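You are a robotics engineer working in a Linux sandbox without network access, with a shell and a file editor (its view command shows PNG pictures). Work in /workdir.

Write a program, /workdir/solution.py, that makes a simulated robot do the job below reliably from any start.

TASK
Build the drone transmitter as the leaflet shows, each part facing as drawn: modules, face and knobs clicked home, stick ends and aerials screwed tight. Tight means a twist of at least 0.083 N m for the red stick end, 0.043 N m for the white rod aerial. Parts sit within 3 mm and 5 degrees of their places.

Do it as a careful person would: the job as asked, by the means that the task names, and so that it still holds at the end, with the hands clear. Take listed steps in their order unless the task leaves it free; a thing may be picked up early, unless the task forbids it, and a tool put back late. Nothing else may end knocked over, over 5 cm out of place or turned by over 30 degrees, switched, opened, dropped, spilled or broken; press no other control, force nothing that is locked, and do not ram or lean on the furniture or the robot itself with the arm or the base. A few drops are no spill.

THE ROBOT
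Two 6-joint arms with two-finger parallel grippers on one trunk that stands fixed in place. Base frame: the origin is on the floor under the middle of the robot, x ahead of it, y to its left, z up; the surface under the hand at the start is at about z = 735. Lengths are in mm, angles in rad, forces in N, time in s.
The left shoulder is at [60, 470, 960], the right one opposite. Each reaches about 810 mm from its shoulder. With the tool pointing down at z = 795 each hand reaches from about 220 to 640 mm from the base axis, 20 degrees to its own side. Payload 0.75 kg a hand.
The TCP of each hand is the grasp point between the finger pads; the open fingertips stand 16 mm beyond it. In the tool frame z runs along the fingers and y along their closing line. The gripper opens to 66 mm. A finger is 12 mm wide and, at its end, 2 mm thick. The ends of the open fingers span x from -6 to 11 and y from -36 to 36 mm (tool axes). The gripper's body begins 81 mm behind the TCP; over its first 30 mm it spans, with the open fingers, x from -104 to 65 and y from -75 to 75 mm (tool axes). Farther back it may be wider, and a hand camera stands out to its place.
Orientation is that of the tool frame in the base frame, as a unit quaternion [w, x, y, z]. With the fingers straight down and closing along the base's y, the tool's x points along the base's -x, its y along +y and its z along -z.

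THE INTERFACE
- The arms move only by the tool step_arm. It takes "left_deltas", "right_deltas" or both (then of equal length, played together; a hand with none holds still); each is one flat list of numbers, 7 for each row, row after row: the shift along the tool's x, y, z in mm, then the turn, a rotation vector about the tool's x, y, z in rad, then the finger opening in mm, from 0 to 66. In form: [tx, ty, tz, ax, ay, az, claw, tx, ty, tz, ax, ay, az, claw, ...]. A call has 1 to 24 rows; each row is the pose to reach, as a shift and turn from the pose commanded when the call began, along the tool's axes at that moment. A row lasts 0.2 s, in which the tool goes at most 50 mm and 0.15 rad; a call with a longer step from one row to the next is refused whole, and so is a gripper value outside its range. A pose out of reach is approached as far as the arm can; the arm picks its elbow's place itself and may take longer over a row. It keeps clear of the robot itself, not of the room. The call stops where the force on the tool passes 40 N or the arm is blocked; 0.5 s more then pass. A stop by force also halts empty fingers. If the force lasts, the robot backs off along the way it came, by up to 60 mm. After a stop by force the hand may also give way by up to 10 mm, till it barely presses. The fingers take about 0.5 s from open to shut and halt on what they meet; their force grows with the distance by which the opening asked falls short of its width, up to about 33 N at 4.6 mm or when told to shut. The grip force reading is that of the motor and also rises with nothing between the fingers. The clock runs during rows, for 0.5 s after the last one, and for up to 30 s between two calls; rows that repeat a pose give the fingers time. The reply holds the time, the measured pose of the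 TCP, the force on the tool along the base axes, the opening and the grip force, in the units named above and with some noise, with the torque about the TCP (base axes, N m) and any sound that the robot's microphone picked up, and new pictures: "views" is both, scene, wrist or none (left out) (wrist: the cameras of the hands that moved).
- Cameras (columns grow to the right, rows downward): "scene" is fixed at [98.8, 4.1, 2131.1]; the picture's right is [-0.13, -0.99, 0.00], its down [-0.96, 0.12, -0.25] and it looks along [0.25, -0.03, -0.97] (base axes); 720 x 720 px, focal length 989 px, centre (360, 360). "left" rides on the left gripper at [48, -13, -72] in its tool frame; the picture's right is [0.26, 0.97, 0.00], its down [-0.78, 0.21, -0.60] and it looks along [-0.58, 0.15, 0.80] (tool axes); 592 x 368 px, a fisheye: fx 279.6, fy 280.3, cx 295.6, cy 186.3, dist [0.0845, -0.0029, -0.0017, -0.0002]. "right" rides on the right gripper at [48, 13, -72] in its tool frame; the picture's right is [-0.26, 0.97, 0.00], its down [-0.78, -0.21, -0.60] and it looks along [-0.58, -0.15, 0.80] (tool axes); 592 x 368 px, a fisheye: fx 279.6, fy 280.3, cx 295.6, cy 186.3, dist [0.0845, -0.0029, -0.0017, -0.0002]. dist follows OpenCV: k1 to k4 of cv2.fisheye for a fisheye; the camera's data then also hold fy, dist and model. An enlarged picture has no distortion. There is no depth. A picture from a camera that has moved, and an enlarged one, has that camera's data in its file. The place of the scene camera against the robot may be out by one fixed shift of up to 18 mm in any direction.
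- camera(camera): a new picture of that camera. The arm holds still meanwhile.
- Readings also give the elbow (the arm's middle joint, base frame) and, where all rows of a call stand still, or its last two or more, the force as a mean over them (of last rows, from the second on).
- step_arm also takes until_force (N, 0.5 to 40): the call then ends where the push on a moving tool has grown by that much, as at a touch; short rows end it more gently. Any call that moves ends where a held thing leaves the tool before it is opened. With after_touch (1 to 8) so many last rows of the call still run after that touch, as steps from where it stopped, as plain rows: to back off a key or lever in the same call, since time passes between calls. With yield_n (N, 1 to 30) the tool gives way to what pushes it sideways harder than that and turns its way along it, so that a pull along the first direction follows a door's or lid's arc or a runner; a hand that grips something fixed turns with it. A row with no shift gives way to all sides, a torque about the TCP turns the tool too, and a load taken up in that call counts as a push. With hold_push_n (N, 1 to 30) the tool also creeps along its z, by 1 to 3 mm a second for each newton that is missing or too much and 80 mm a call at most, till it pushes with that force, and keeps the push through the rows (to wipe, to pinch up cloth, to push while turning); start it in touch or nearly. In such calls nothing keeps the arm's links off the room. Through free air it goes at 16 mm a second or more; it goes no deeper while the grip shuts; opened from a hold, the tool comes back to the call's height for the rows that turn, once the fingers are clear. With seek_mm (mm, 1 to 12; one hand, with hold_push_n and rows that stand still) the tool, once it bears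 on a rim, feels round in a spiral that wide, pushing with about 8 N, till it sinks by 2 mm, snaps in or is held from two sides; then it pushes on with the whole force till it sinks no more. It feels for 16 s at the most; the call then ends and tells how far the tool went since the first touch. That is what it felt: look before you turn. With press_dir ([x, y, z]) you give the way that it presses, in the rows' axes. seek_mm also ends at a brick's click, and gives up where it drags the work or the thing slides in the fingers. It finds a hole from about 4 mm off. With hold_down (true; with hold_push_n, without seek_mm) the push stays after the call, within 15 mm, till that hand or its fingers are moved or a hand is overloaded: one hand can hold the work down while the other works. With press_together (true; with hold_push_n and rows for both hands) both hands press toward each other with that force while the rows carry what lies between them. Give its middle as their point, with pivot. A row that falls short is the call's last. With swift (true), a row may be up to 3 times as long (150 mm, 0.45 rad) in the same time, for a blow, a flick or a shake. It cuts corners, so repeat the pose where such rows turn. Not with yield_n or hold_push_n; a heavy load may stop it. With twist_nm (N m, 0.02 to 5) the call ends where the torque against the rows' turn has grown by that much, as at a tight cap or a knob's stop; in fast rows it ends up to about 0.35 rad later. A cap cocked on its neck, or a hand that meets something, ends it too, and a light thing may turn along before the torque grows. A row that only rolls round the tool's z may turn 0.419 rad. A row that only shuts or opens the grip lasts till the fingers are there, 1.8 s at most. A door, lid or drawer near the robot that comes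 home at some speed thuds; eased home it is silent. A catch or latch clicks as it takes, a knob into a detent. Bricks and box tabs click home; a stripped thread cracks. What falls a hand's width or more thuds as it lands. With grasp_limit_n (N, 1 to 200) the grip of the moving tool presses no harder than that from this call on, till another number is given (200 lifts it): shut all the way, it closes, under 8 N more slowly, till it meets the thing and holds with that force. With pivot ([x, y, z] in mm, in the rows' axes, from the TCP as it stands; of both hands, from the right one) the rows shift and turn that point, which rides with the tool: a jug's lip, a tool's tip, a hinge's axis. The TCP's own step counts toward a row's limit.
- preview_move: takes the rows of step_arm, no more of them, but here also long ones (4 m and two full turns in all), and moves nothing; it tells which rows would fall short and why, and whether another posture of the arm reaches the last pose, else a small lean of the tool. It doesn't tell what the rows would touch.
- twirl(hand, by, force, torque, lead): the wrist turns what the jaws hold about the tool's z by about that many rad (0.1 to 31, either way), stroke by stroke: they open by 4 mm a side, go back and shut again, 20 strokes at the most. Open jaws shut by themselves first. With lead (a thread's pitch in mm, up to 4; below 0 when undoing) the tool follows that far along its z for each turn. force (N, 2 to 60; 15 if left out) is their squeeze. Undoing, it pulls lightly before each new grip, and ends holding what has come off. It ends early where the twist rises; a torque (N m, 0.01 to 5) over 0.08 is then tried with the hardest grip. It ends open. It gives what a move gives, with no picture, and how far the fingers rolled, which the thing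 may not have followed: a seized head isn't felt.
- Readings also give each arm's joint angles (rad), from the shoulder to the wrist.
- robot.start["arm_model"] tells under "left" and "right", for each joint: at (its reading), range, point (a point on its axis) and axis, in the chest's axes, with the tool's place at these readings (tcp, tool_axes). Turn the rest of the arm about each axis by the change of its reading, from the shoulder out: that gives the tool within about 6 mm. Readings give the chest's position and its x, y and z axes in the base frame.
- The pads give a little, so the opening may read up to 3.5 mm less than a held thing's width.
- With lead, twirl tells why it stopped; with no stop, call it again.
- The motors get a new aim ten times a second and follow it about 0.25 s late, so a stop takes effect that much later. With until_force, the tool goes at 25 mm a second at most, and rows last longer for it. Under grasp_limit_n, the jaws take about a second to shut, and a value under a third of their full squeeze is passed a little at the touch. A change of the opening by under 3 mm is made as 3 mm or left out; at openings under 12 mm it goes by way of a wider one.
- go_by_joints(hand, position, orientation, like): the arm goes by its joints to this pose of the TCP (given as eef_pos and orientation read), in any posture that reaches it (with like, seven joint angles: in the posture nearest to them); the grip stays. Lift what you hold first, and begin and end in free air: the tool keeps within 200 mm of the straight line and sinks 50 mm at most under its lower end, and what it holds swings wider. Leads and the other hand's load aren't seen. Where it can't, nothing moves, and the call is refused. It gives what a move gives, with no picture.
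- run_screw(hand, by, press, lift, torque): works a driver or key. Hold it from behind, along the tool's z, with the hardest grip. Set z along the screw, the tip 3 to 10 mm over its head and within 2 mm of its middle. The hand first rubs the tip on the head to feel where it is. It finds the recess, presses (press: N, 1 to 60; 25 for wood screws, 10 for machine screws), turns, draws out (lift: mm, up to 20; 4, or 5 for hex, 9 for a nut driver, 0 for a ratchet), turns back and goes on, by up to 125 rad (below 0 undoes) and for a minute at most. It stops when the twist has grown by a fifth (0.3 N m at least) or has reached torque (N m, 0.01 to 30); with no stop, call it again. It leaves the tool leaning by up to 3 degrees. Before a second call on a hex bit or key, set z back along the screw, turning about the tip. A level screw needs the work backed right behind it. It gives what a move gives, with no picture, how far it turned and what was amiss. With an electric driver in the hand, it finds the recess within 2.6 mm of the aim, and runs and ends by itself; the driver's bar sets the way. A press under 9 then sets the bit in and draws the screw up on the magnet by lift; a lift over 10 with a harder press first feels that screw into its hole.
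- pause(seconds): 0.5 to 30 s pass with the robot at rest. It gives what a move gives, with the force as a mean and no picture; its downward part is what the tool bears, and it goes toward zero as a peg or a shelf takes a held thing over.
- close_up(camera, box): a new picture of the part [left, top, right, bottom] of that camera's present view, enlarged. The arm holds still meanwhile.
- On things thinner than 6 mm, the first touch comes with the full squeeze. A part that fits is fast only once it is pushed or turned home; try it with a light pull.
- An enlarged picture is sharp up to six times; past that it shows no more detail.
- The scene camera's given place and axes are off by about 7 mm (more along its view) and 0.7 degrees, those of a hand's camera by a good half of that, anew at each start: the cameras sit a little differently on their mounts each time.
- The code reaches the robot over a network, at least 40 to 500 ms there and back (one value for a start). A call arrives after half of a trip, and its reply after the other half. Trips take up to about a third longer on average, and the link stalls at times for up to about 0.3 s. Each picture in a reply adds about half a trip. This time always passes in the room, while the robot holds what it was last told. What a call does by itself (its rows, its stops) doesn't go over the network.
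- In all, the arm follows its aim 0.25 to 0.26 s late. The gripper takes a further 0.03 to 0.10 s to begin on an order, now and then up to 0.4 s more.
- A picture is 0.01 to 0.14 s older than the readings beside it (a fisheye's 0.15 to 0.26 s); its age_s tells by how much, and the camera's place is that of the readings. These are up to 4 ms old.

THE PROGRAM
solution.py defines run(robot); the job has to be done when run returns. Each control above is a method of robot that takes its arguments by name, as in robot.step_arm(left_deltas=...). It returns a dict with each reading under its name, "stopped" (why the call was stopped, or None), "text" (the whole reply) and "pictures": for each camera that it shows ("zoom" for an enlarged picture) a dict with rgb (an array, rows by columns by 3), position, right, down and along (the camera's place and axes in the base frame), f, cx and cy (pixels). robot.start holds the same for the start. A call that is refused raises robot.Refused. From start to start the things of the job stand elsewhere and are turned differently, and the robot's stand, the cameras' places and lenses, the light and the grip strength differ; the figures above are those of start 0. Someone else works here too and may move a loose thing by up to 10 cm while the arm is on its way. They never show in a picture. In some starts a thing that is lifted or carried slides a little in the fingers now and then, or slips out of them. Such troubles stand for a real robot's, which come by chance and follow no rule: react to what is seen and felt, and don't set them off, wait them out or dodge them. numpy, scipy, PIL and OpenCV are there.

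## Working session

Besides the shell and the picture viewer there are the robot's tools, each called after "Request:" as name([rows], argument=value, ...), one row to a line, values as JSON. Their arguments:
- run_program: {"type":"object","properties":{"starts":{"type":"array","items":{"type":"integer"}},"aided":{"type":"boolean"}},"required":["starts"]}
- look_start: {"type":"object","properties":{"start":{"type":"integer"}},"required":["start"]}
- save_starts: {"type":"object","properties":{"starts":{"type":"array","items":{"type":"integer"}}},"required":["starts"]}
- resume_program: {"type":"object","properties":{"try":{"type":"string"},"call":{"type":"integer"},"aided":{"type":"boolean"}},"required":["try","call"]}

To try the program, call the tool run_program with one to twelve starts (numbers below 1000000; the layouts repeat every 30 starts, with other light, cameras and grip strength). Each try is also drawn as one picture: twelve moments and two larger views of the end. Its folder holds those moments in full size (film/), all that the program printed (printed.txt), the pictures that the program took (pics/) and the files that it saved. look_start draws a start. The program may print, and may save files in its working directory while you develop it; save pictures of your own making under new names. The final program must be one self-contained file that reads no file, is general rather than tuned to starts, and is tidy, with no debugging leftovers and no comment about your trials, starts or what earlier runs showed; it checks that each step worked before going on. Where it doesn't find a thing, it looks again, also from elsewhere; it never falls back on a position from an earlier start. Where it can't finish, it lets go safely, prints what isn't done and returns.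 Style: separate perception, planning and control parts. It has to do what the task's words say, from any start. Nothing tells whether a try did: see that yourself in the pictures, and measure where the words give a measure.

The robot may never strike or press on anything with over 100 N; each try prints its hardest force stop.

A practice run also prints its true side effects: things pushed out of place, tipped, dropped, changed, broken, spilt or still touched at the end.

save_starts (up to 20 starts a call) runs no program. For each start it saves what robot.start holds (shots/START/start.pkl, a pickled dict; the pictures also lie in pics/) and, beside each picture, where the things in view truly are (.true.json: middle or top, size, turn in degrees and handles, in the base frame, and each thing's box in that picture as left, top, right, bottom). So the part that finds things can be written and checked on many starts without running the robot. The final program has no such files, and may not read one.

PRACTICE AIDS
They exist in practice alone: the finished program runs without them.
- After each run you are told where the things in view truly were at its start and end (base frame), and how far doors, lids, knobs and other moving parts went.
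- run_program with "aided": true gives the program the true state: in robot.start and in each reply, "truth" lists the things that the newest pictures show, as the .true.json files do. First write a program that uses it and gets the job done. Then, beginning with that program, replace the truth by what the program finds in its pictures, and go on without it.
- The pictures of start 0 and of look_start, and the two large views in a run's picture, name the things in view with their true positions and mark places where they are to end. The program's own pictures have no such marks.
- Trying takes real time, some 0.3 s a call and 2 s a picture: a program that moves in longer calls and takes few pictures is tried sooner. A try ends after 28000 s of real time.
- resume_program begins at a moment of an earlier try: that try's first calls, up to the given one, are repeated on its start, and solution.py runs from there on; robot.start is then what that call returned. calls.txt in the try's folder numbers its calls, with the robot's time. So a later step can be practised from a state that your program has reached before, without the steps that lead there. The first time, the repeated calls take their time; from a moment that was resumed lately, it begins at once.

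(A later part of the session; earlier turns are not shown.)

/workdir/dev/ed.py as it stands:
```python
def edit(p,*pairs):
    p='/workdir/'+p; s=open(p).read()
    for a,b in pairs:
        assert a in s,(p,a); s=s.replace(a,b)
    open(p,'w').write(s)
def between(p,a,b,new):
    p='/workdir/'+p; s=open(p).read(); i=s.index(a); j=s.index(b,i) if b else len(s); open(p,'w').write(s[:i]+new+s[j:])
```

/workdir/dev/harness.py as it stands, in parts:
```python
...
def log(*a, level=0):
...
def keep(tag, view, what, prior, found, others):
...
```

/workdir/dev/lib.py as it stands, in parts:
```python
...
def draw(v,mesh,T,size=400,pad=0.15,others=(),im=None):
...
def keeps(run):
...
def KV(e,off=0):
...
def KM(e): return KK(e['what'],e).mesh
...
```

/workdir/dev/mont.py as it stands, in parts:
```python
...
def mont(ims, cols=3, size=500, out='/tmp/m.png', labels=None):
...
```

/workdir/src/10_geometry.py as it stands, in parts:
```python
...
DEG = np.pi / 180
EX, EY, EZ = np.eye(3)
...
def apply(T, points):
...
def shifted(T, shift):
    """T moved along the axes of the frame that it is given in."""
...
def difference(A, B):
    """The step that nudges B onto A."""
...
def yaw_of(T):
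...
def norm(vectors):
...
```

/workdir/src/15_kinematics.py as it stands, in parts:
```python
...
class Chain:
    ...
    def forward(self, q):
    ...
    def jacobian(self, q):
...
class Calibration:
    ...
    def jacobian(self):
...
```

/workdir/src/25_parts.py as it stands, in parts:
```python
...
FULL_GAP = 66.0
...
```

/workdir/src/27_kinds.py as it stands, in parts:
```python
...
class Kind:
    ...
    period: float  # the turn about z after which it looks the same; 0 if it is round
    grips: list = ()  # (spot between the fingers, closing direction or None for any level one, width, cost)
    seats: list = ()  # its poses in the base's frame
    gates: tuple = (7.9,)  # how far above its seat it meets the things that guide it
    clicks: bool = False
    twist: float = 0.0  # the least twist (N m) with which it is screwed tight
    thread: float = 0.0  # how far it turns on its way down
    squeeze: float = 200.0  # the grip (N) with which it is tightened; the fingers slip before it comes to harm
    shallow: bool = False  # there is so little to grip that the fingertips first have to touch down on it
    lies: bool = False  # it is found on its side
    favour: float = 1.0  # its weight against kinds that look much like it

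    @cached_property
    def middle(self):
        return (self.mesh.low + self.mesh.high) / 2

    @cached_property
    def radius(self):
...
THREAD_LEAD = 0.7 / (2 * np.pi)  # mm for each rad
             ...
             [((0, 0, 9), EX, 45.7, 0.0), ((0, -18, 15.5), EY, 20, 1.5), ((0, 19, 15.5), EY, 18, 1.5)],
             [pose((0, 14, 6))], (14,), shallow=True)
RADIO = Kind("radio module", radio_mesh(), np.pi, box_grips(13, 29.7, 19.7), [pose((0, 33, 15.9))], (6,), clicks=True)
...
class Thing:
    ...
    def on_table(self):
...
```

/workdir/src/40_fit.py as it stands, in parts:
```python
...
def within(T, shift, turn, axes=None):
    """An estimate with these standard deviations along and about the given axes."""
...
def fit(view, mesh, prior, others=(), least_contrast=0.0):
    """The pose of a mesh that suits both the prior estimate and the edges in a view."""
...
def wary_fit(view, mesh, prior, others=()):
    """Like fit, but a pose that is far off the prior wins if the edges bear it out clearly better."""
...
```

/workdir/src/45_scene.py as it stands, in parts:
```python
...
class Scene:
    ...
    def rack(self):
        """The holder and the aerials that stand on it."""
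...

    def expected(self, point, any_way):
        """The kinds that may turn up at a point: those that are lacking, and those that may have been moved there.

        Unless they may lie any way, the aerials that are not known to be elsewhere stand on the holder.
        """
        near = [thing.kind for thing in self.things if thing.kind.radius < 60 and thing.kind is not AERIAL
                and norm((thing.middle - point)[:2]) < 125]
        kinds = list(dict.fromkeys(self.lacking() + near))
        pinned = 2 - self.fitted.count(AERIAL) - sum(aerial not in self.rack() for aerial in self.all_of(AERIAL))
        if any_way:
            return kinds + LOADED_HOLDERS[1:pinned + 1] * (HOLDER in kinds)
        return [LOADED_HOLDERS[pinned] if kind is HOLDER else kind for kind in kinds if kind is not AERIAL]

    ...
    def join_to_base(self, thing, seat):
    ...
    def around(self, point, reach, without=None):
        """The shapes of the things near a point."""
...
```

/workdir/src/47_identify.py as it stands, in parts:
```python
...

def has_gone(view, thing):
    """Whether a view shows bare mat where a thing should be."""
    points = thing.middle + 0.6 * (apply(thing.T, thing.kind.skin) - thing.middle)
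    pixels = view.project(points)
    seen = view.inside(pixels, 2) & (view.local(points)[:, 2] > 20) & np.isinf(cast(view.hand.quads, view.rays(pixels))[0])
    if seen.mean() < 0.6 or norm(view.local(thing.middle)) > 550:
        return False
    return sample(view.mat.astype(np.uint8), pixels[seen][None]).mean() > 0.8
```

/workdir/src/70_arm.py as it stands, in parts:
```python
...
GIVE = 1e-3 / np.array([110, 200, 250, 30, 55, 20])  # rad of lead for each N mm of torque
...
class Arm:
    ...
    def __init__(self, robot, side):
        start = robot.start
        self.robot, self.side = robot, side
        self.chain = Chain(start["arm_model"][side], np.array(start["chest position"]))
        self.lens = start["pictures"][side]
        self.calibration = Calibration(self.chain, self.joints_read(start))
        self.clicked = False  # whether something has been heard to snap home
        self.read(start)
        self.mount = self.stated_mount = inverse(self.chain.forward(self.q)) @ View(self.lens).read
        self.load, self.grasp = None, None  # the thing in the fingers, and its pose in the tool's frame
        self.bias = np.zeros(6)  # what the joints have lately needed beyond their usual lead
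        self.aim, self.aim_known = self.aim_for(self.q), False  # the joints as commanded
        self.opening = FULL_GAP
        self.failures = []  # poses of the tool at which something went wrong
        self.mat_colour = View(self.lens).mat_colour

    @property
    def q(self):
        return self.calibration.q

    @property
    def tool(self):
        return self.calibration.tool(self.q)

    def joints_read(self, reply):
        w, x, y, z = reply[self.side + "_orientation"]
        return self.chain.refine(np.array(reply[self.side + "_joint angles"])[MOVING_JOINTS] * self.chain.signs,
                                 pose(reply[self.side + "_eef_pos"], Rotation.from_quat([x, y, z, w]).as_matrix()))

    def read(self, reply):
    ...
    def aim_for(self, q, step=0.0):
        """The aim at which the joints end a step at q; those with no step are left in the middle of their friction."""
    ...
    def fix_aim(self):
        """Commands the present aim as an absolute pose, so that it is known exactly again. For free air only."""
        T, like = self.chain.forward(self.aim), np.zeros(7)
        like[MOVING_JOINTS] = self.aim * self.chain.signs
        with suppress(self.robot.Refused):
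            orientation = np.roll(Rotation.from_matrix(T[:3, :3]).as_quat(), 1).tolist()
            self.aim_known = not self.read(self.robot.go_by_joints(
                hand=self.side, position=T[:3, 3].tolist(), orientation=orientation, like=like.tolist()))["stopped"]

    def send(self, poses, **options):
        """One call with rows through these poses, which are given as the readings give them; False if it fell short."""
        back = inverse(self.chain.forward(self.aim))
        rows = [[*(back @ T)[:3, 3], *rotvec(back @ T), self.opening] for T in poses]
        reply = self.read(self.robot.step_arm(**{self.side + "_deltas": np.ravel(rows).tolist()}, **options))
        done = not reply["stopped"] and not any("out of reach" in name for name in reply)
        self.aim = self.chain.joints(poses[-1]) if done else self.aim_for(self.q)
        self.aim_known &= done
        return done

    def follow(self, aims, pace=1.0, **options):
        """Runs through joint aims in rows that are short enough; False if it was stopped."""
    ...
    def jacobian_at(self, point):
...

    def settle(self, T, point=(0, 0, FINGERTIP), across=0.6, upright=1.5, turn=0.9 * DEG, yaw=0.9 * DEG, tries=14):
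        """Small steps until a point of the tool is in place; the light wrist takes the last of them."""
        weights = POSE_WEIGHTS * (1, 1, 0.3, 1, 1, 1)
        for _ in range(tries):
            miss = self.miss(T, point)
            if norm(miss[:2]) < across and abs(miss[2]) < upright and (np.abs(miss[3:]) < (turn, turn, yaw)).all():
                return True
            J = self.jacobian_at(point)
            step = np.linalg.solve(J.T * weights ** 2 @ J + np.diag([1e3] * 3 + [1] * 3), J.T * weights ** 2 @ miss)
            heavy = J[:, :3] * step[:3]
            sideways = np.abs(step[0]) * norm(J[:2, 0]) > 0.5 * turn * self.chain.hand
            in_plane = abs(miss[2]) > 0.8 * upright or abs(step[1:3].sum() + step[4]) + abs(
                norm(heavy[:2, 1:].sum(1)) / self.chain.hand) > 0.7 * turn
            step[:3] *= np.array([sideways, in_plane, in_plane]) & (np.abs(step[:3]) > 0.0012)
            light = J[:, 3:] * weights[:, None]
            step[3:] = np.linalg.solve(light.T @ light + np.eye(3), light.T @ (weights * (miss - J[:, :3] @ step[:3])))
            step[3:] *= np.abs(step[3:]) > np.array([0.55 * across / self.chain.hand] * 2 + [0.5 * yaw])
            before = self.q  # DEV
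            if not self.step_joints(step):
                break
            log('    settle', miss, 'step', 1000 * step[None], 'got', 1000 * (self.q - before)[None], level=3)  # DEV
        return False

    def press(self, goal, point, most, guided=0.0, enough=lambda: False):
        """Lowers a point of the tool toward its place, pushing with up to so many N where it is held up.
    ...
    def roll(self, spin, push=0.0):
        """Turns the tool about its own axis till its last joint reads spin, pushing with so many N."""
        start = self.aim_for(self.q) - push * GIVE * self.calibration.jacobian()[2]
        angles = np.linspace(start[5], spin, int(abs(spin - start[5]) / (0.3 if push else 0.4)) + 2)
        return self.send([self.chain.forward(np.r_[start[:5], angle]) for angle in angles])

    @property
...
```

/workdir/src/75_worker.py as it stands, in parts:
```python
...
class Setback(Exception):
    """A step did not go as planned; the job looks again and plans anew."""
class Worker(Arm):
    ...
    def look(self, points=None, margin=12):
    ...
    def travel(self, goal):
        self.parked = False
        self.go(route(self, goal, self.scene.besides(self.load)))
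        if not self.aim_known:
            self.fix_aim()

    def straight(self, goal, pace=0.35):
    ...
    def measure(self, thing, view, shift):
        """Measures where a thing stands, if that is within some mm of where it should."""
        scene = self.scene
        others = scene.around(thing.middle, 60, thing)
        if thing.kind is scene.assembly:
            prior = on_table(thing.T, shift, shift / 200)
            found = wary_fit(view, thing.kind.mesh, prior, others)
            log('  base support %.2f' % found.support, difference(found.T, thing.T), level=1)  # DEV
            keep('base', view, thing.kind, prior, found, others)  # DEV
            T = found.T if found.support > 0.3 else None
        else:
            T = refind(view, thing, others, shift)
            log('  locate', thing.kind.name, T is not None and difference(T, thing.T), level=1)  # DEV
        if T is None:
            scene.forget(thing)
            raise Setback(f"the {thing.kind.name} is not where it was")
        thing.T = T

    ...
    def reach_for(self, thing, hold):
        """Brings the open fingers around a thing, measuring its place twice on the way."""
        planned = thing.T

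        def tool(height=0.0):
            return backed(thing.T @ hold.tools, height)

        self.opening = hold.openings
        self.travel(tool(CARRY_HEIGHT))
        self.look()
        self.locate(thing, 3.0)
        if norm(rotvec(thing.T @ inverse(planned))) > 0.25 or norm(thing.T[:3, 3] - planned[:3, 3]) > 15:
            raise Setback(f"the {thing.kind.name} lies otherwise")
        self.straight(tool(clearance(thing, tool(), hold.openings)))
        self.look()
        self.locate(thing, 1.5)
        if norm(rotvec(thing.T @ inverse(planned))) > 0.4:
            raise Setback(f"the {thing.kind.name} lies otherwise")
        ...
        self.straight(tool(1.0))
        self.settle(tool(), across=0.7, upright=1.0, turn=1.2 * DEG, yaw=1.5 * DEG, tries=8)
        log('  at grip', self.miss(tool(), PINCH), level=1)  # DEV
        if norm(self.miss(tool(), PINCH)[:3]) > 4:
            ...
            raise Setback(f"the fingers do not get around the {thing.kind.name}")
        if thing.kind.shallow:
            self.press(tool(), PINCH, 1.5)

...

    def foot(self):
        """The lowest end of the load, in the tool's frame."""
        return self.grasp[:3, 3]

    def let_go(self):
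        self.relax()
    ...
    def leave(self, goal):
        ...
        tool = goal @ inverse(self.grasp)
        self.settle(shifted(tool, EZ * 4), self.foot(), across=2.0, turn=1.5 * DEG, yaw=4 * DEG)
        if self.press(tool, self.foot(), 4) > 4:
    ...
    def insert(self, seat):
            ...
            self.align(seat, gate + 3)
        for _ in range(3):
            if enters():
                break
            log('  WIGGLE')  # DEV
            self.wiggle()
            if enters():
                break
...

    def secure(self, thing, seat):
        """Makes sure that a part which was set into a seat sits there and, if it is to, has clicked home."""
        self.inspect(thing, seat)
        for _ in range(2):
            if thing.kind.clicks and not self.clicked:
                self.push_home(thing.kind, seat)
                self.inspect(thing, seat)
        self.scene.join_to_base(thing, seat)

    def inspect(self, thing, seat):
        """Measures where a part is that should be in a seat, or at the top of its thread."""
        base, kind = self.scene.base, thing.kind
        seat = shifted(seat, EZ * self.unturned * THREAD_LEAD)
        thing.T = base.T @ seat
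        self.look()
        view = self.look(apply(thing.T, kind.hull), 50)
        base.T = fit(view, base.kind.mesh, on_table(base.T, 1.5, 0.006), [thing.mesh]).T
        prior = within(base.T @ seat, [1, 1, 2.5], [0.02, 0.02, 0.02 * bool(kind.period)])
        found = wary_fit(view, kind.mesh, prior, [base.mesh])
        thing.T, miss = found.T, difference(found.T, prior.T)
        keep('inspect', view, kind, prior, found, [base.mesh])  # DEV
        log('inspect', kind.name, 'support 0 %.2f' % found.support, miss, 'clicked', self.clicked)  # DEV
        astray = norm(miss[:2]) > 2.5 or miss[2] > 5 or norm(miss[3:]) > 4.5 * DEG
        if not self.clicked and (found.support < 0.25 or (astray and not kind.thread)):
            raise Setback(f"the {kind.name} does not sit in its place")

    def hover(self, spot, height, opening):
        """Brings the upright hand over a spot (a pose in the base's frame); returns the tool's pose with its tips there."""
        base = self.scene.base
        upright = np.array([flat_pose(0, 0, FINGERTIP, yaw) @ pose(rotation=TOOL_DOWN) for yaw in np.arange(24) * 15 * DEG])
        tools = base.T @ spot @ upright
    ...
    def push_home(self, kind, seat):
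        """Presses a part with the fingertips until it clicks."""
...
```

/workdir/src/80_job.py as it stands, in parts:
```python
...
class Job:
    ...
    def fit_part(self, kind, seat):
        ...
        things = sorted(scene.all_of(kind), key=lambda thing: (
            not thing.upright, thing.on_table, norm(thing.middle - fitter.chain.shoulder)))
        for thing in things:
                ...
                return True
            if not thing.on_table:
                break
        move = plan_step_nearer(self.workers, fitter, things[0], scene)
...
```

```bash
cd /workdir; cat > /tmp/e.py <<'EOF'
exec(open('/workdir/dev/ed.py').read())
edit('src/70_arm.py',
("        self.aim, self.aim_known = self.aim_for(self.q), False  # the joints as commanded\n","        self.aim = self.aim_for(self.q)  # the joints as commanded\n"),
("""            self.aim_known = not self.read(self.robot.go_by_joints(
                hand=self.side, position=T[:3, 3].tolist(), orientation=orientation, like=like.tolist()))["stopped"]
""","""            self.read(self.robot.go_by_joints(
                hand=self.side, position=T[:3, 3].tolist(), orientation=orientation, like=like.tolist()))
"""),
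("        self.aim_known &= done\n",""),
("""        for _ in range(tries):
            miss = self.miss(T, point)
            if norm(miss[:2]) < across and abs(miss[2]) < upright and (np.abs(miss[3:]) < (turn, turn, yaw)).all():
                return True
""","""        for slack in 1 + np.maximum(np.arange(14) - 5, 0) / 6:
            miss = self.miss(T, point)
            if (np.r_[norm(miss[:2]), np.abs(miss[2:])] < slack * np.array([across, upright, turn, turn, yaw])).all():
                break
"""),
("yaw=0.9 * DEG, tries=14):","yaw=0.9 * DEG):"),
("""            sideways = np.abs(step[0]) * norm(J[:2, 0]) > 0.5 * turn * self.chain.hand
            in_plane = abs(miss[2]) > 0.8 * upright or abs(step[1:3].sum() + step[4]) + abs(
                norm(heavy[:2, 1:].sum(1)) / self.chain.hand) > 0.7 * turn
""","""            sideways = np.abs(step[0]) * norm(J[:2, 0]) > 0.5 * slack * turn * self.chain.hand
            in_plane = abs(miss[2]) > 0.8 * slack * upright or abs(step[1:3].sum() + step[4]) + abs(
                norm(heavy[:2, 1:].sum(1)) / self.chain.hand) > 0.7 * slack * turn
"""),
("""1000 * (self.q - before)[None], level=3)  # DEV
        return False
""","""1000 * (self.q - before)[None], level=3)  # DEV
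"""),
('''        """Turns the tool about its own axis till its last joint reads spin, pushing with so many N."""
        start = self.aim_for(self.q) - push * GIVE * self.calibration.jacobian()[2]
        angles = np.linspace(start[5], spin, int(abs(spin - start[5]) / (0.3 if push else 0.4)) + 2)
        return self.send([self.chain.forward(np.r_[start[:5], angle]) for angle in angles])
''','''        """Rolls the tool till its last joint reads spin, pushing with so many N; a load's foot keeps its place."""
        start = self.aim_for(self.q) - push * GIVE * self.calibration.jacobian()[2]
        aims = np.linspace(start, np.r_[start[:5], spin], int(abs(spin - start[5]) / (0.3 if push else 0.4)) + 2)
        if self.load is None:
            return self.send([self.chain.forward(aim) for aim in aims])
        feet = np.array([apply(self.chain.forward(aim), self.foot)[:2] for aim in aims])
        aims[:, 3:5] += np.linalg.solve(self.jacobian_at(self.foot)[:2, 3:5], (feet[0] - feet).T).T
        return self.follow(aims)
'''),
('''    def joints_read(self, reply):''','''    @property
    def foot(self):
        """The middle of the load's underside, in the tool's frame."""
        return self.grasp[:3, 3]

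    def joints_read(self, reply):'''),
)
edit('src/75_worker.py',
("""        if not self.aim_known:
            self.fix_aim()
""","""        self.fix_aim()
"""),
("yaw=1.5 * DEG, tries=8)","yaw=1.5 * DEG)"),
("        if thing.kind.shallow:\n","        if hold.widths in thing.kind.shallow:\n"),
('''    def foot(self):
        """The lowest end of the load, in the tool's frame."""
        return self.grasp[:3, 3]

''',''),
("self.foot()","self.foot"),
("self.settle(shifted(tool, EZ * 4), self.foot, across=2.0","self.settle(shifted(tool, EZ * 6), self.foot, across=2.0"),
("if self.press(tool, self.foot, 4) > 4:","if self.press(tool, self.foot, 4) > 7.5:"),
)
edit('src/27_kinds.py',
("    shallow: bool = False  # there is so little to grip that the fingertips first have to touch down on it\n",
 "    shallow: tuple = ()  # the widths of the grips with so little hold that the fingertips first have to touch down\n"),
("shallow=True","shallow=(20, 18)"))
EOF
python3 /tmp/e.py; grep -n "settle(" src/*.py | cut -c1-150; W=170 dev/lg 034_start3 1 | grep -n -i "aerial\|SETBACK" | head -20; cat dev/sum.py | head -40
```

```text
src/70_arm.py:124:    def settle(self, T, point=(0, 0, FINGERTIP), across=0.6, upright=1.5, turn=0.9 * DEG, yaw=0.9 * DEG):
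src/75_worker.py:140:        self.settle(tool(clearance(thing, tool(), hold.openings)), across=1.0, upright=3, turn=2 * DEG, yaw=2 * DEG)
src/75_worker.py:142:        self.settle(tool(), across=0.7, upright=1.0, turn=1.2 * DEG, yaw=1.5 * DEG)
src/75_worker.py:188:        self.settle(shifted(tool, EZ * 6), self.foot, across=2.0, turn=1.5 * DEG, yaw=4 * DEG)
src/75_worker.py:224:            self.settle(shifted(scene.base.T @ seat, EZ * height) @ inverse(self.grasp), self.foot, yaw=min(yaw, 1.5 * DEG))
src/75_worker.py:322:        self.settle(backed(base.T @ tool, 6), across=1.0, turn=1.5 * DEG, yaw=10 * DEG)
src/75_worker.py:362:            self.settle(tool(), PINCH * EZ, across=0.7, upright=1.2, turn=1.2 * DEG, yaw=np.inf)
2:9 blob [430.0 -291.7 745.0] 4314 holder with 2 aerials [427.8 -279.5 788.3] 81.48
484:856 SETBACK the stick unit does not come down on the table
517:916 SETBACK the stick unit does not come down on the table
530:932 SETBACK the stick unit does not come down on the table
560:982 SETBACK the stick unit does not come down on the table
956:1837 take right aerial [424.5 -301.7 793.2] lean 0 cost 0.0
957:1841   locate aerial [0.5 -0.1 -0.5 | -0.2 -0.0 0.0]
958:1844   locate aerial [-0.2 0.4 1.0 | -0.0 0.0 0.0]
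962:1859 insert aerial [-40.0 81.0 20.0]
975:1882 inspect aerial support 0 0.08 [0.3 -0.2 -0.8 | -0.3 -0.4 0.0] clicked False
976:1882 SETBACK the aerial does not sit in its place
978:1884 take right aerial [431.2 -257.2 793.3] lean 0 cost 0.0
979:1888   locate aerial [1.0 -0.0 -0.7 | -0.2 -0.0 -0.0]
980:1891   locate aerial [-0.1 0.2 0.5 | 0.0 0.0 0.0]
984:1906 insert aerial [-40.0 81.0 20.0]
988:1926 SETBACK the base is not where it was
989:1926 leave aerial [402.5 -217.5 735.0] 1.00
1002:1950   locate aerial False
1003:1950 SETBACK the aerial is not where it was
1006:1963 blob [396.3 -225.7 745.0] 1327 aerial [400.5 -222.6 741.4] 86.74
import sys,re,glob,os
# one compact line per run: events
for run in sorted(glob.glob('/workdir/runs/%s_*'%sys.argv[1]),key=lambda p:int(p.split('start')[-1])):
    if len(sys.argv)>2 and run.split('start')[-1] not in sys.argv[2:]: continue
    ev=[]; n=0
    for l in open(run+'/log.txt'):
        w=l.split()
        if not w: continue
        if not w[0].isdigit():
            if 'Error' in l or 'Refused' in l: ev.append(l.strip()[:120])
            continue
        if w[0]!='0': continue
        c,t=w[1],' '.join(w[2:])
        if t.startswith('SETBACK'): ev.append(f'{c}:{t[8:].replace("the ","")}')
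        elif t.startswith(('WIGGLE','AGAIN','push home','STUCK','EXC','gone')): ev.append(f'{c}:{t[:50]}')
        elif t.startswith('REPLY'):
            if 'stopped' in t: ev.append(f'{c}:STOP({re.sub(r".*hand.: ","",t).split(";")[0][:34]})') if 'torque grew' not in t and 'left the tool' not in t else None
            m=re.search(r"heard: ([^']*)",t)
            if m and m[1]!='snap': ev.append(f'{c}:<{m[1]}>')
        elif t.startswith('lacking') and '[]' not in t: ev.append(t)
        elif t.startswith('mount False'): ev.append(t[:11])
        elif t.startswith('inspect'):
            n+=1; m=re.search(r'inspect (.*) support (\S+) (\S+) \[(.*) \| (.*)\]',t); d=[float(x) for x in (m[4]+' '+m[5]).split()]
            if max(map(abs,d[:2]))>1.5 or abs(d[2])>2.5 or max(map(abs,d[3:]))>2.5 or float(m[3])<.35: ev.append(f'{c}:insp {m[1]} s{m[3]} [{m[4]}|{m[5]}]')
        elif t.startswith('END'): ev.append(f'END {c} calls, {t[4:]}')
    print(os.path.basename(run),f'({n})','; '.join(ev))
```

```bash
cd /workdir; grep -h "SETBACK" runs/0[23]*/log.txt | sed 's/^[0-9]* [0-9]* //' | sort | uniq -c | sort -rn; for f in $(grep -l "slipped out" runs/0[23]*/log.txt); do echo $f; grep -B4 "slipped out" $f | cut -c1-140; done | head -70
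```

```text
      4 SETBACK the toggle switch does not sit in its place
      4 SETBACK the stick unit does not come down on the table
      3 SETBACK the toggle switch is not where it was
      3 SETBACK the knob is not where it was
      2 SETBACK the radio module is not where it was
      2 SETBACK the board was not gripped well
      2 SETBACK the battery slipped out
      2 SETBACK the battery is not where it was
      2 SETBACK the aerial is not where it was
      1 SETBACK the stick unit slipped out
      1 SETBACK the stick end is not where it was
      1 SETBACK the fingers do not get around the board
      1 SETBACK the display module is not where it was
      1 SETBACK the board slipped out
      1 SETBACK the board does not sit in its place
      1 SETBACK the board does not come down on the table
      1 SETBACK the battery does not come down on the table
      1 SETBACK the base is not where it was
      1 SETBACK the aerial does not sit in its place
runs/032_start10/log.txt
1 285   press f -1 height 11.5 miss [-0.3 -0.2 -11.5 | 0.1 0.3 -0.0] F [-5.2 -3.4 4.2] gap 16.30 wait 0
1 286   press f -0 height 9.0 miss [-0.5 -1.4 -9.0 | -0.0 0.4 -0.0] F [-1.3 -0.9 2.6] gap 0.00 wait 0
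0 287 REPLY step_arm stopped in row 1 (right hand): the held thing left the tool; the commanded pose is now the measured one []
1 287   press f -1 height 8.6 miss [-0.9 -1.4 -8.6 | -0.0 0.5 -0.1] F [3.8 1.5 0.1] gap 0.00 wait 0
0 287 SETBACK the board slipped out
runs/033_start14/log.txt
1 188   gap 57.0 of 58.0 [-0.6 -0.7 -3.0 | -0.2 0.1 -0.2]
1 191   load support 0.64 [0.2 0.3 5.7 | -0.7 0.1 0.4]
0 191 insert battery [0.0 -47.0 6.0]
0 192 REPLY step_arm stopped in row 1 (right hand): the held thing left the tool; the commanded pose is now the measured one []
0 192 SETBACK the battery slipped out
runs/034_start4/log.txt
3 198     settle [-0.2 -1.4 -1.0 | -0.7 -0.0 -0.1] step [0.0 2.5 -1.6 -2.1 6.3 0.0] got [-0.8 2.8 0.8 1.9 2.4 0.1]
1 198   at grip [0.3 -0.2 0.8 | -0.4 -0.3 -0.0]
1 199   gap 57.2 of 58.0 [0.6 0.5 0.7 | -0.2 -0.3 -0.1]
0 201 REPLY step_arm stopped in row 1 (right hand): the held thing left the tool; the commanded pose is now the measured one []
0 201 SETBACK the battery slipped out
--
3 867     settle [0.9 1.8 3.1 | 0.7 0.0 -0.4] step [-0.0 -5.3 -0.0 0.0 -4.3 0.0] got [0.3 -4.4 -0.0 -3.9 -6.8 0.0]
1 867   at grip [-0.7 -0.0 0.9 | 0.2 0.5 -0.5]
1 868   gap 38.8 of 39.5 [-1.2 -0.9 -0.6 | -0.0 0.7 -0.6]
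0 870 REPLY step_arm stopped in row 3 (right hand): the held thing left the tool; the commanded pose is now the measured one []
0 870 SETBACK the stick unit slipped out
```

```bash
cd /workdir; cat > /tmp/t.py <<'EOF'
exec(open('/workdir/dev/lib.py').read())
K=keeps('034_start3')
for e in K:
    if 1855<e['call']<1930: print(e['call'],e['tag'] if 'tag' in e else list(e)[:3],e['what'],'%.2f'%e['found'][2] if len(e['found'])>2 else e['found'][1:], e['found'][0][:3,3], yaw_of(e['found'][0])/DEG)
EOF
python3 /tmp/t.py; sed -n 1,60p dev/build.py | head -80; ls dev
```

```text
1859 load aerial 0.42 [ 428.4  -298.91  778.54] 80.91145277258943
1862 base base 0.63 [ 382.36 -140.77  738.73] 32.03811151537888
1867 load aerial 0.39 [305.58 -93.52 768.75] 92.33654899571007
1867 base base 0.43 [ 382.81 -140.49  737.4 ] 32.20452566206272
1882 inspect aerial 0.08 [305.94 -92.46 760.74] 92.36051659100809
1888 judge aerial 0.65 [ 432.13 -257.14  744.99] 81.4840560734898
1891 judge aerial 0.64 [ 432.04 -256.98  745.44] 81.48408797609042
1906 load aerial 0.47 [ 434.75 -255.64  780.92] 82.06549301215064
1909 base base 0.40 [ 377.54 -135.71  738.11] 26.84024281511613
1926 load aerial 0.09 [305.45 -81.29 767.57] 102.3133463790541
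1926 base base 0.27 [ 380.63 -131.68  737.73] 25.97485727548036
import sys,glob,json,re
# usage: build.py [--final] [--resume RUN CALL] [--stop N] [experiment.py]
a=sys.argv[1:]; s=''.join(open(f).read() for f in sorted(glob.glob('/workdir/src/*.py'))); cfg={}
if '--final' in a: s=''.join(l for l in s.splitlines(True) if not l.rstrip().endswith('# DEV'))
else:
    if '--resume' in a: i=a.index('--resume'); cfg['resume']=[a[i+1],int(a[i+2])]
    if '--stop' in a: cfg['stop']=int(a[a.index('--stop')+1])
    s+='\n\n'+open('/workdir/dev/harness.py').read().replace("json.load(open('/workdir/dev/config.json'))",repr(cfg))
    for x in a:
        if x.endswith('.py'): s+='\n\n'+open(x).read()
open('/workdir/solution.py','w').write(s); compile(s,'s','exec'); print(len(s.splitlines()),'lines',cfg)
G_aerial.pkl
G_base.pkl
G_battery.pkl
G_board.pkl
G_cap.pkl
G_display.pkl
G_face.pkl
G_knob.pkl
G_motor.pkl
G_radio.pkl
G_stick.pkl
G_toggle.pkl
build.py
cal0.pkl
cal5.pkl
cal9.pkl
cal_proto.py
close.pkl
colrows.pkl
colstat.py
crops.py
ed.py
exp_abs.py
exp_ctl.py
exp_e0.py
exp_e1.py
exp_j.py
exp_prev.py
exp_s1.py
exp_s2.py
exp_s3.py
exp_s4.py
exp_s5.py
exp_s6.py
exp_s7.py
exp_survey.py
exp_t.py
fingerfit.py
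grid_proto.py
harness.py
lg
lib.py
mini.py
mont.py
prep.py
prep2.py
shapefit.py
shapes_t.py
shapes_t0.py
show.py
sum.py
t_ident.py
t_plan.py
zooms.pkl
```

```bash
cd /workdir; cat dev/harness.py; cat > /tmp/t.py <<'EOF'
exec(open('/workdir/dev/lib.py').read())
K=keeps('034_start3')
E={(e['call'],e['what']):e for e in K}
e=E[1882,'aerial']; b=E[1867,'base']
print(list(e))
v=KV(e); mesh=KM(b); T0=b['found'][0]
ims=[]
for sh,yw in ((1.5,.006),(3,.015),(6,.06),(10,.12),(15,.15)):
    t=time.time(); f=fit(v,mesh,on_table(T0,sh,yw)); f2=fit(v,mesh,on_table(f.T,2,.012))
    print(sh,yw,'%.2f %.2f'%(f.support,f2.support),difference(f2.T,T0)*[1,1,1,57,57,57],'%.2f'%(time.time()-t)); ims.append(draw(v,mesh,f2.T,400,0.05))
mont(ims[::2],3,400)
EOF
python3 /tmp/t.py
```

```text
import pickle, io, time, os, traceback, json
CONFIG = json.load(open('/workdir/dev/config.json'))
_out = open('log.txt', 'w'); _keep = open('keep.pkl', 'wb'); CALLS = [0]; _last = {}
_NAMES = {k.name: k for k in KINDS + LOADED_HOLDERS}
def _fmt(x):
    if isinstance(x, np.ndarray):
        if x.shape == (6,): return '[%.1f %.1f %.1f | %.1f %.1f %.1f]' % (*x[:3], *(x[3:] / DEG))
        return '[' + ' '.join('%.1f' % v for v in x.ravel()) + ']'
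    if isinstance(x, tuple): return ' '.join(map(_fmt, x))
    if isinstance(x, float): return '%.2f' % x
    return str(x)
def log(*a, level=0):
    print(level, CALLS[0], *map(_fmt, a), file=_out, flush=True)
def keep(tag, view, what, prior, found, others):
    if CONFIG.get('keep', True):
        f32 = lambda m: dict(quads=m.quads.astype(np.float32), material=m.material.astype(np.uint8))
        what = what.name
        pickle.dump(dict(tag=tag, call=_last['pic'], T=view.T, mat=view.usual_mat, hand=view.hand.quads.astype(np.float32), what=what,
                         prior=(prior.T, prior.cov), found=(found.T, found.cov, found.support),
                         seats=list(SEATS), things=[(t.kind.name, t.T) for t in _last['job'].scene.things]), _keep); _keep.flush()
class _P(pickle.Pickler):
    def persistent_id(self, o):
        if isinstance(o, Kind) and o is _NAMES.get(o.name): return o.name
        if isinstance(o, Proxy): return 'robot'
        if isinstance(o, type) and o.__name__ in globals() and o is globals()[o.__name__] and o.__module__ == Job.__module__: return 'class ' + o.__name__
class _U(pickle.Unpickler):
    def persistent_load(self, n): return _last['robot'] if n == 'robot' else globals()[n[6:]] if n.startswith('class ') else _NAMES[n]
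def checkpoint(job):
    s = job.__dict__.pop('survey', None); _P(open('ck_%d.pkl' % CALLS[0], 'wb')).dump(job); log('CHECKPOINT', 't %.0f' % _last.get('t', 0), 'cpu %.0f' % time.process_time())
    if CONFIG.get('stop') and len(job.scene.fitted) >= CONFIG['stop']: raise Stuck('dev stop')
_cmd = {}; _jf = open('joints.pkl', 'wb')
def _joints(kw, r):
    for w in _last['job'].workers:
        rows = kw.get(w.side + '_deltas')
        if rows:
            rows = np.reshape(rows, (-1, 7)); q = w.joints_read(r); C = _cmd.get(w.side, w.chain.forward(w.q))
            way = [w.chain.joints(C @ pose(x[:3], rot(x[3:6]))) for x in rows]
            _cmd[w.side] = w.chain.forward(q if r['stopped'] else way[-1])
            pickle.dump(dict(call=CALLS[0], side=w.side, before=w.chain.joints(C), way=np.array(way), q0=w.q, q=q, load=w.load and w.load.kind.name, stopped=r['stopped'],
                             lever=w.chain.load(q), force=r[w.side + '_contact_force'], by=[f.name for f in traceback.extract_stack()[-7:-2]]), _jf); _jf.flush()
class Proxy:
    def __init__(self, robot): self._r = robot; self.start = robot.start; self.Refused = robot.Refused
    def __getattr__(self, name):
        def call(**kw):
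            r = getattr(self._r, name)(**kw); CALLS[0] += 1; _last['t'] = r.get('time_s', _last.get('t'))
            if name == 'step_arm': _joints(kw, r)
            if name == 'go_by_joints': _cmd[kw['hand']] = pose(kw['position'], Rotation.from_quat(np.roll(kw['orientation'], -1)).as_matrix())
            if name == 'close_up': _last['pic'] = CALLS[0]
            else:
                extra = [l for l in r['text'].splitlines() if not l.startswith(('left', 'right', 'time_s', 'chest', 'stopped', 'stops so far'))]
                if extra or r['stopped']: log('REPLY', name, r['stopped'], extra)
            return r
        return call
_Job = Job
SEATS = []; _join = Scene.join_to_base
def _j(self, thing, seat): SEATS.append((thing.kind.name, seat)); self.seats_dev = list(SEATS); _join(self, thing, seat)
Scene.join_to_base = _j
def _make(robot):
    if CONFIG.get('resume'):
        job = _U(open('/workdir/runs/%s/ck_%d.pkl' % tuple(CONFIG['resume']), 'rb')).load(); CALLS[0] = CONFIG['resume'][1]
    else: job = _Job(robot)
    _last['job'] = job; SEATS[:] = getattr(job.scene, 'seats_dev', [])
    return job
def run(robot):
    _last['robot'] = robot = Proxy(robot); job = _make(robot)
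    try:
        (experiment if 'experiment' in globals() else main)(job)
    except Exception as e: log('EXC', traceback.format_exc()); print(repr(e))
    log('END', 't %.0f' % _last.get('t', 0), 'cpu %.0f' % time.process_time())
def main(job):
    if job.scene.things:
        job.survey = lambda: None
        if len(job.scene.fitted) > job.done:
            kind, seat = STEPS[job.done]
            if kind.thread: job.persist(job.fitter.tighten, kind, seat)
            job.done += 1
    try: job.build(); print('built')
    except (Stuck, Setback) as e: log('STUCK', e); print('stuck', e)
    if not CONFIG.get('stop'): job.stand_clear()
['tag', 'call', 'T', 'mat', 'hand', 'what', 'prior', 'found', 'seats', 'things', 'run']
1.5 0.006 0.06 0.10 [-2.32  5.82 -0.25 -0.08 -0.   -0.23] 0.12
3 0.015 0.10 0.14 [-3.92  7.69 -0.18 -0.02 -0.08 -1.41] 0.14
6 0.06 0.36 0.48 [-4.64  4.62 -3.4  -0.37 -0.58 -6.  ] 0.16
10 0.12 0.35 0.47 [-4.61  4.64 -3.32 -0.39 -0.58 -6.  ] 0.17
15 0.15 0.36 0.47 [-4.64  4.61 -3.41 -0.36 -0.58 -6.01] 0.18
```

View /tmp/m.png

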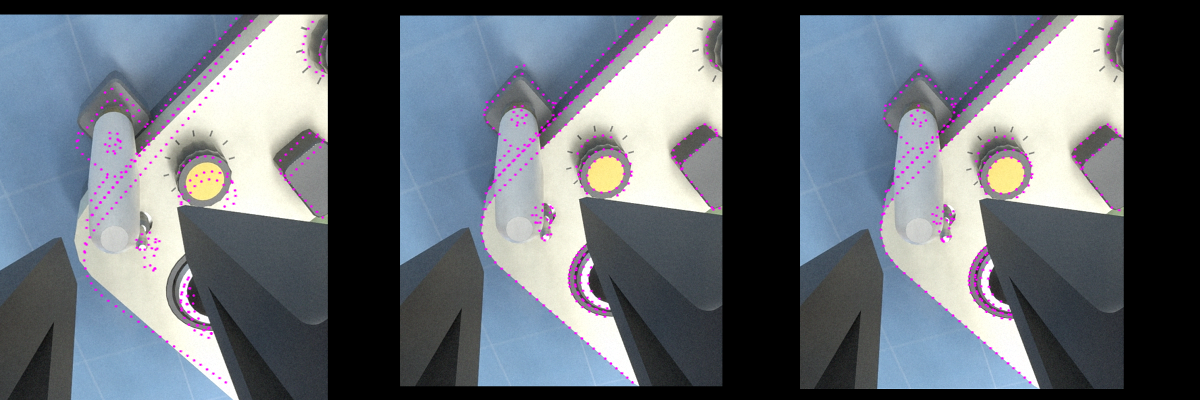

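```bash
cd /workdir; cat > /tmp/e.py <<'EOF'
exec(open('/workdir/dev/ed.py').read())
edit('src/47_identify.py',
('''def has_gone(view, thing):''','''def refind_base(view, base, others, shift):
    """The base's pose if it is still about where it was, though it may have been pushed or turned; else None."""
    mesh, prior = base.kind.mesh, on_table(base.T, shift, shift / 200)
    found = wary_fit(view, mesh, prior, others)
    if found.support < 0.5:
        pushed = fit(view, mesh, on_table(fit(view, mesh, on_table(base.T, 10, 0.12), others).T, 2, 0.012), others)
        found = pushed if pushed.support > found.support + 0.1 else found
    log('  base support %.2f' % found.support, difference(found.T, base.T), level=1)  # DEV
    keep('base', view, base.kind, prior, found, others)  # DEV
    return found.T if found.support > 0.3 else None


def has_gone(view, thing):'''))
between('src/75_worker.py',"        scene = self.scene\n        others = scene.around(thing.middle, 60, thing)","        if T is None:","""        scene = self.scene
        T = (refind_base if thing.kind is scene.assembly else refind)(view, thing, scene.around(thing.middle, 60, thing), shift)
        thing.kind is scene.assembly or log('  locate', thing.kind.name, T is not None and difference(T, thing.T), level=1)  # DEV
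""")
between('src/75_worker.py',"    def secure(self","    def hover(self",'''    def secure(self, thing, seat):
        """Makes sure that a part which was set into a seat sits there and, if it is to, has clicked home."""
        kind = thing.kind
        if not self.sits(thing, seat):
            self.hover(seat, kind.mesh.high[2] + 60, FULL_GAP)
        for _ in range(3):
            if not self.sits(thing, seat):
                raise Setback(f"the {kind.name} does not sit in its place")
            if self.clicked or not kind.clicks:
                break
            self.push_home(kind, seat)
        self.scene.join_to_base(thing, seat)

    def sits(self, thing, seat):
        """Measures where a part is that should be in a seat, or at the top of its thread; True if it is there."""
        base, kind = self.scene.base, thing.kind
        seat = shifted(seat, EZ * self.unturned * THREAD_LEAD)
        thing.T = base.T @ seat
        self.look()
        view = self.look(apply(thing.T, kind.hull), 50)
        self.measure(base, view, 1.5)
        prior = within(base.T @ seat, [1, 1, 2.5], [0.02, 0.02, 0.02 * bool(kind.period)])
        found = wary_fit(view, kind.mesh, prior, [base.mesh])
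        thing.T, miss = found.T, difference(found.T, prior.T)
        keep('inspect', view, kind, prior, found, [base.mesh])  # DEV
        log('inspect', kind.name, 'support 0 %.2f' % found.support, miss, 'clicked', self.clicked)  # DEV
        astray = norm(miss[:2]) > 2.5 or miss[2] > 5 or norm(miss[3:]) > 4.5 * DEG
        return self.clicked or (found.support > 0.25 and (kind.thread > 0 or not astray))

''')
edit('src/75_worker.py',('''        if not self.sits(thing, seat):
            self.hover(seat, kind.mesh.high[2] + 60, FULL_GAP)
        for _ in range(3):
            if not self.sits(thing, seat):
                raise Setback(f"the {kind.name} does not sit in its place")
''','''        for _ in range(3):
            if not self.sits(thing, seat):
                self.hover(seat, kind.mesh.high[2] + 60, FULL_GAP)
                if not self.sits(thing, seat):
                    raise Setback(f"the {kind.name} does not sit in its place")
'''))
edit('src/45_scene.py',('''    def expected(self, point, any_way):''','''    def astray(self, thing):
        """Whether a loose part lies on something on which it does not belong."""
        return not thing.on_table and thing not in self.rack()

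    def expected(self, point, any_way):'''))
edit('src/80_job.py',("            not thing.upright, thing.on_table, norm(","            not scene.astray(thing), not thing.upright, norm("),
("            if not thing.on_table:\n                break","            if scene.astray(thing):\n                break"))
EOF
python3 /tmp/e.py; python3 dev/build.py
```

```text
2612 lines {}
```

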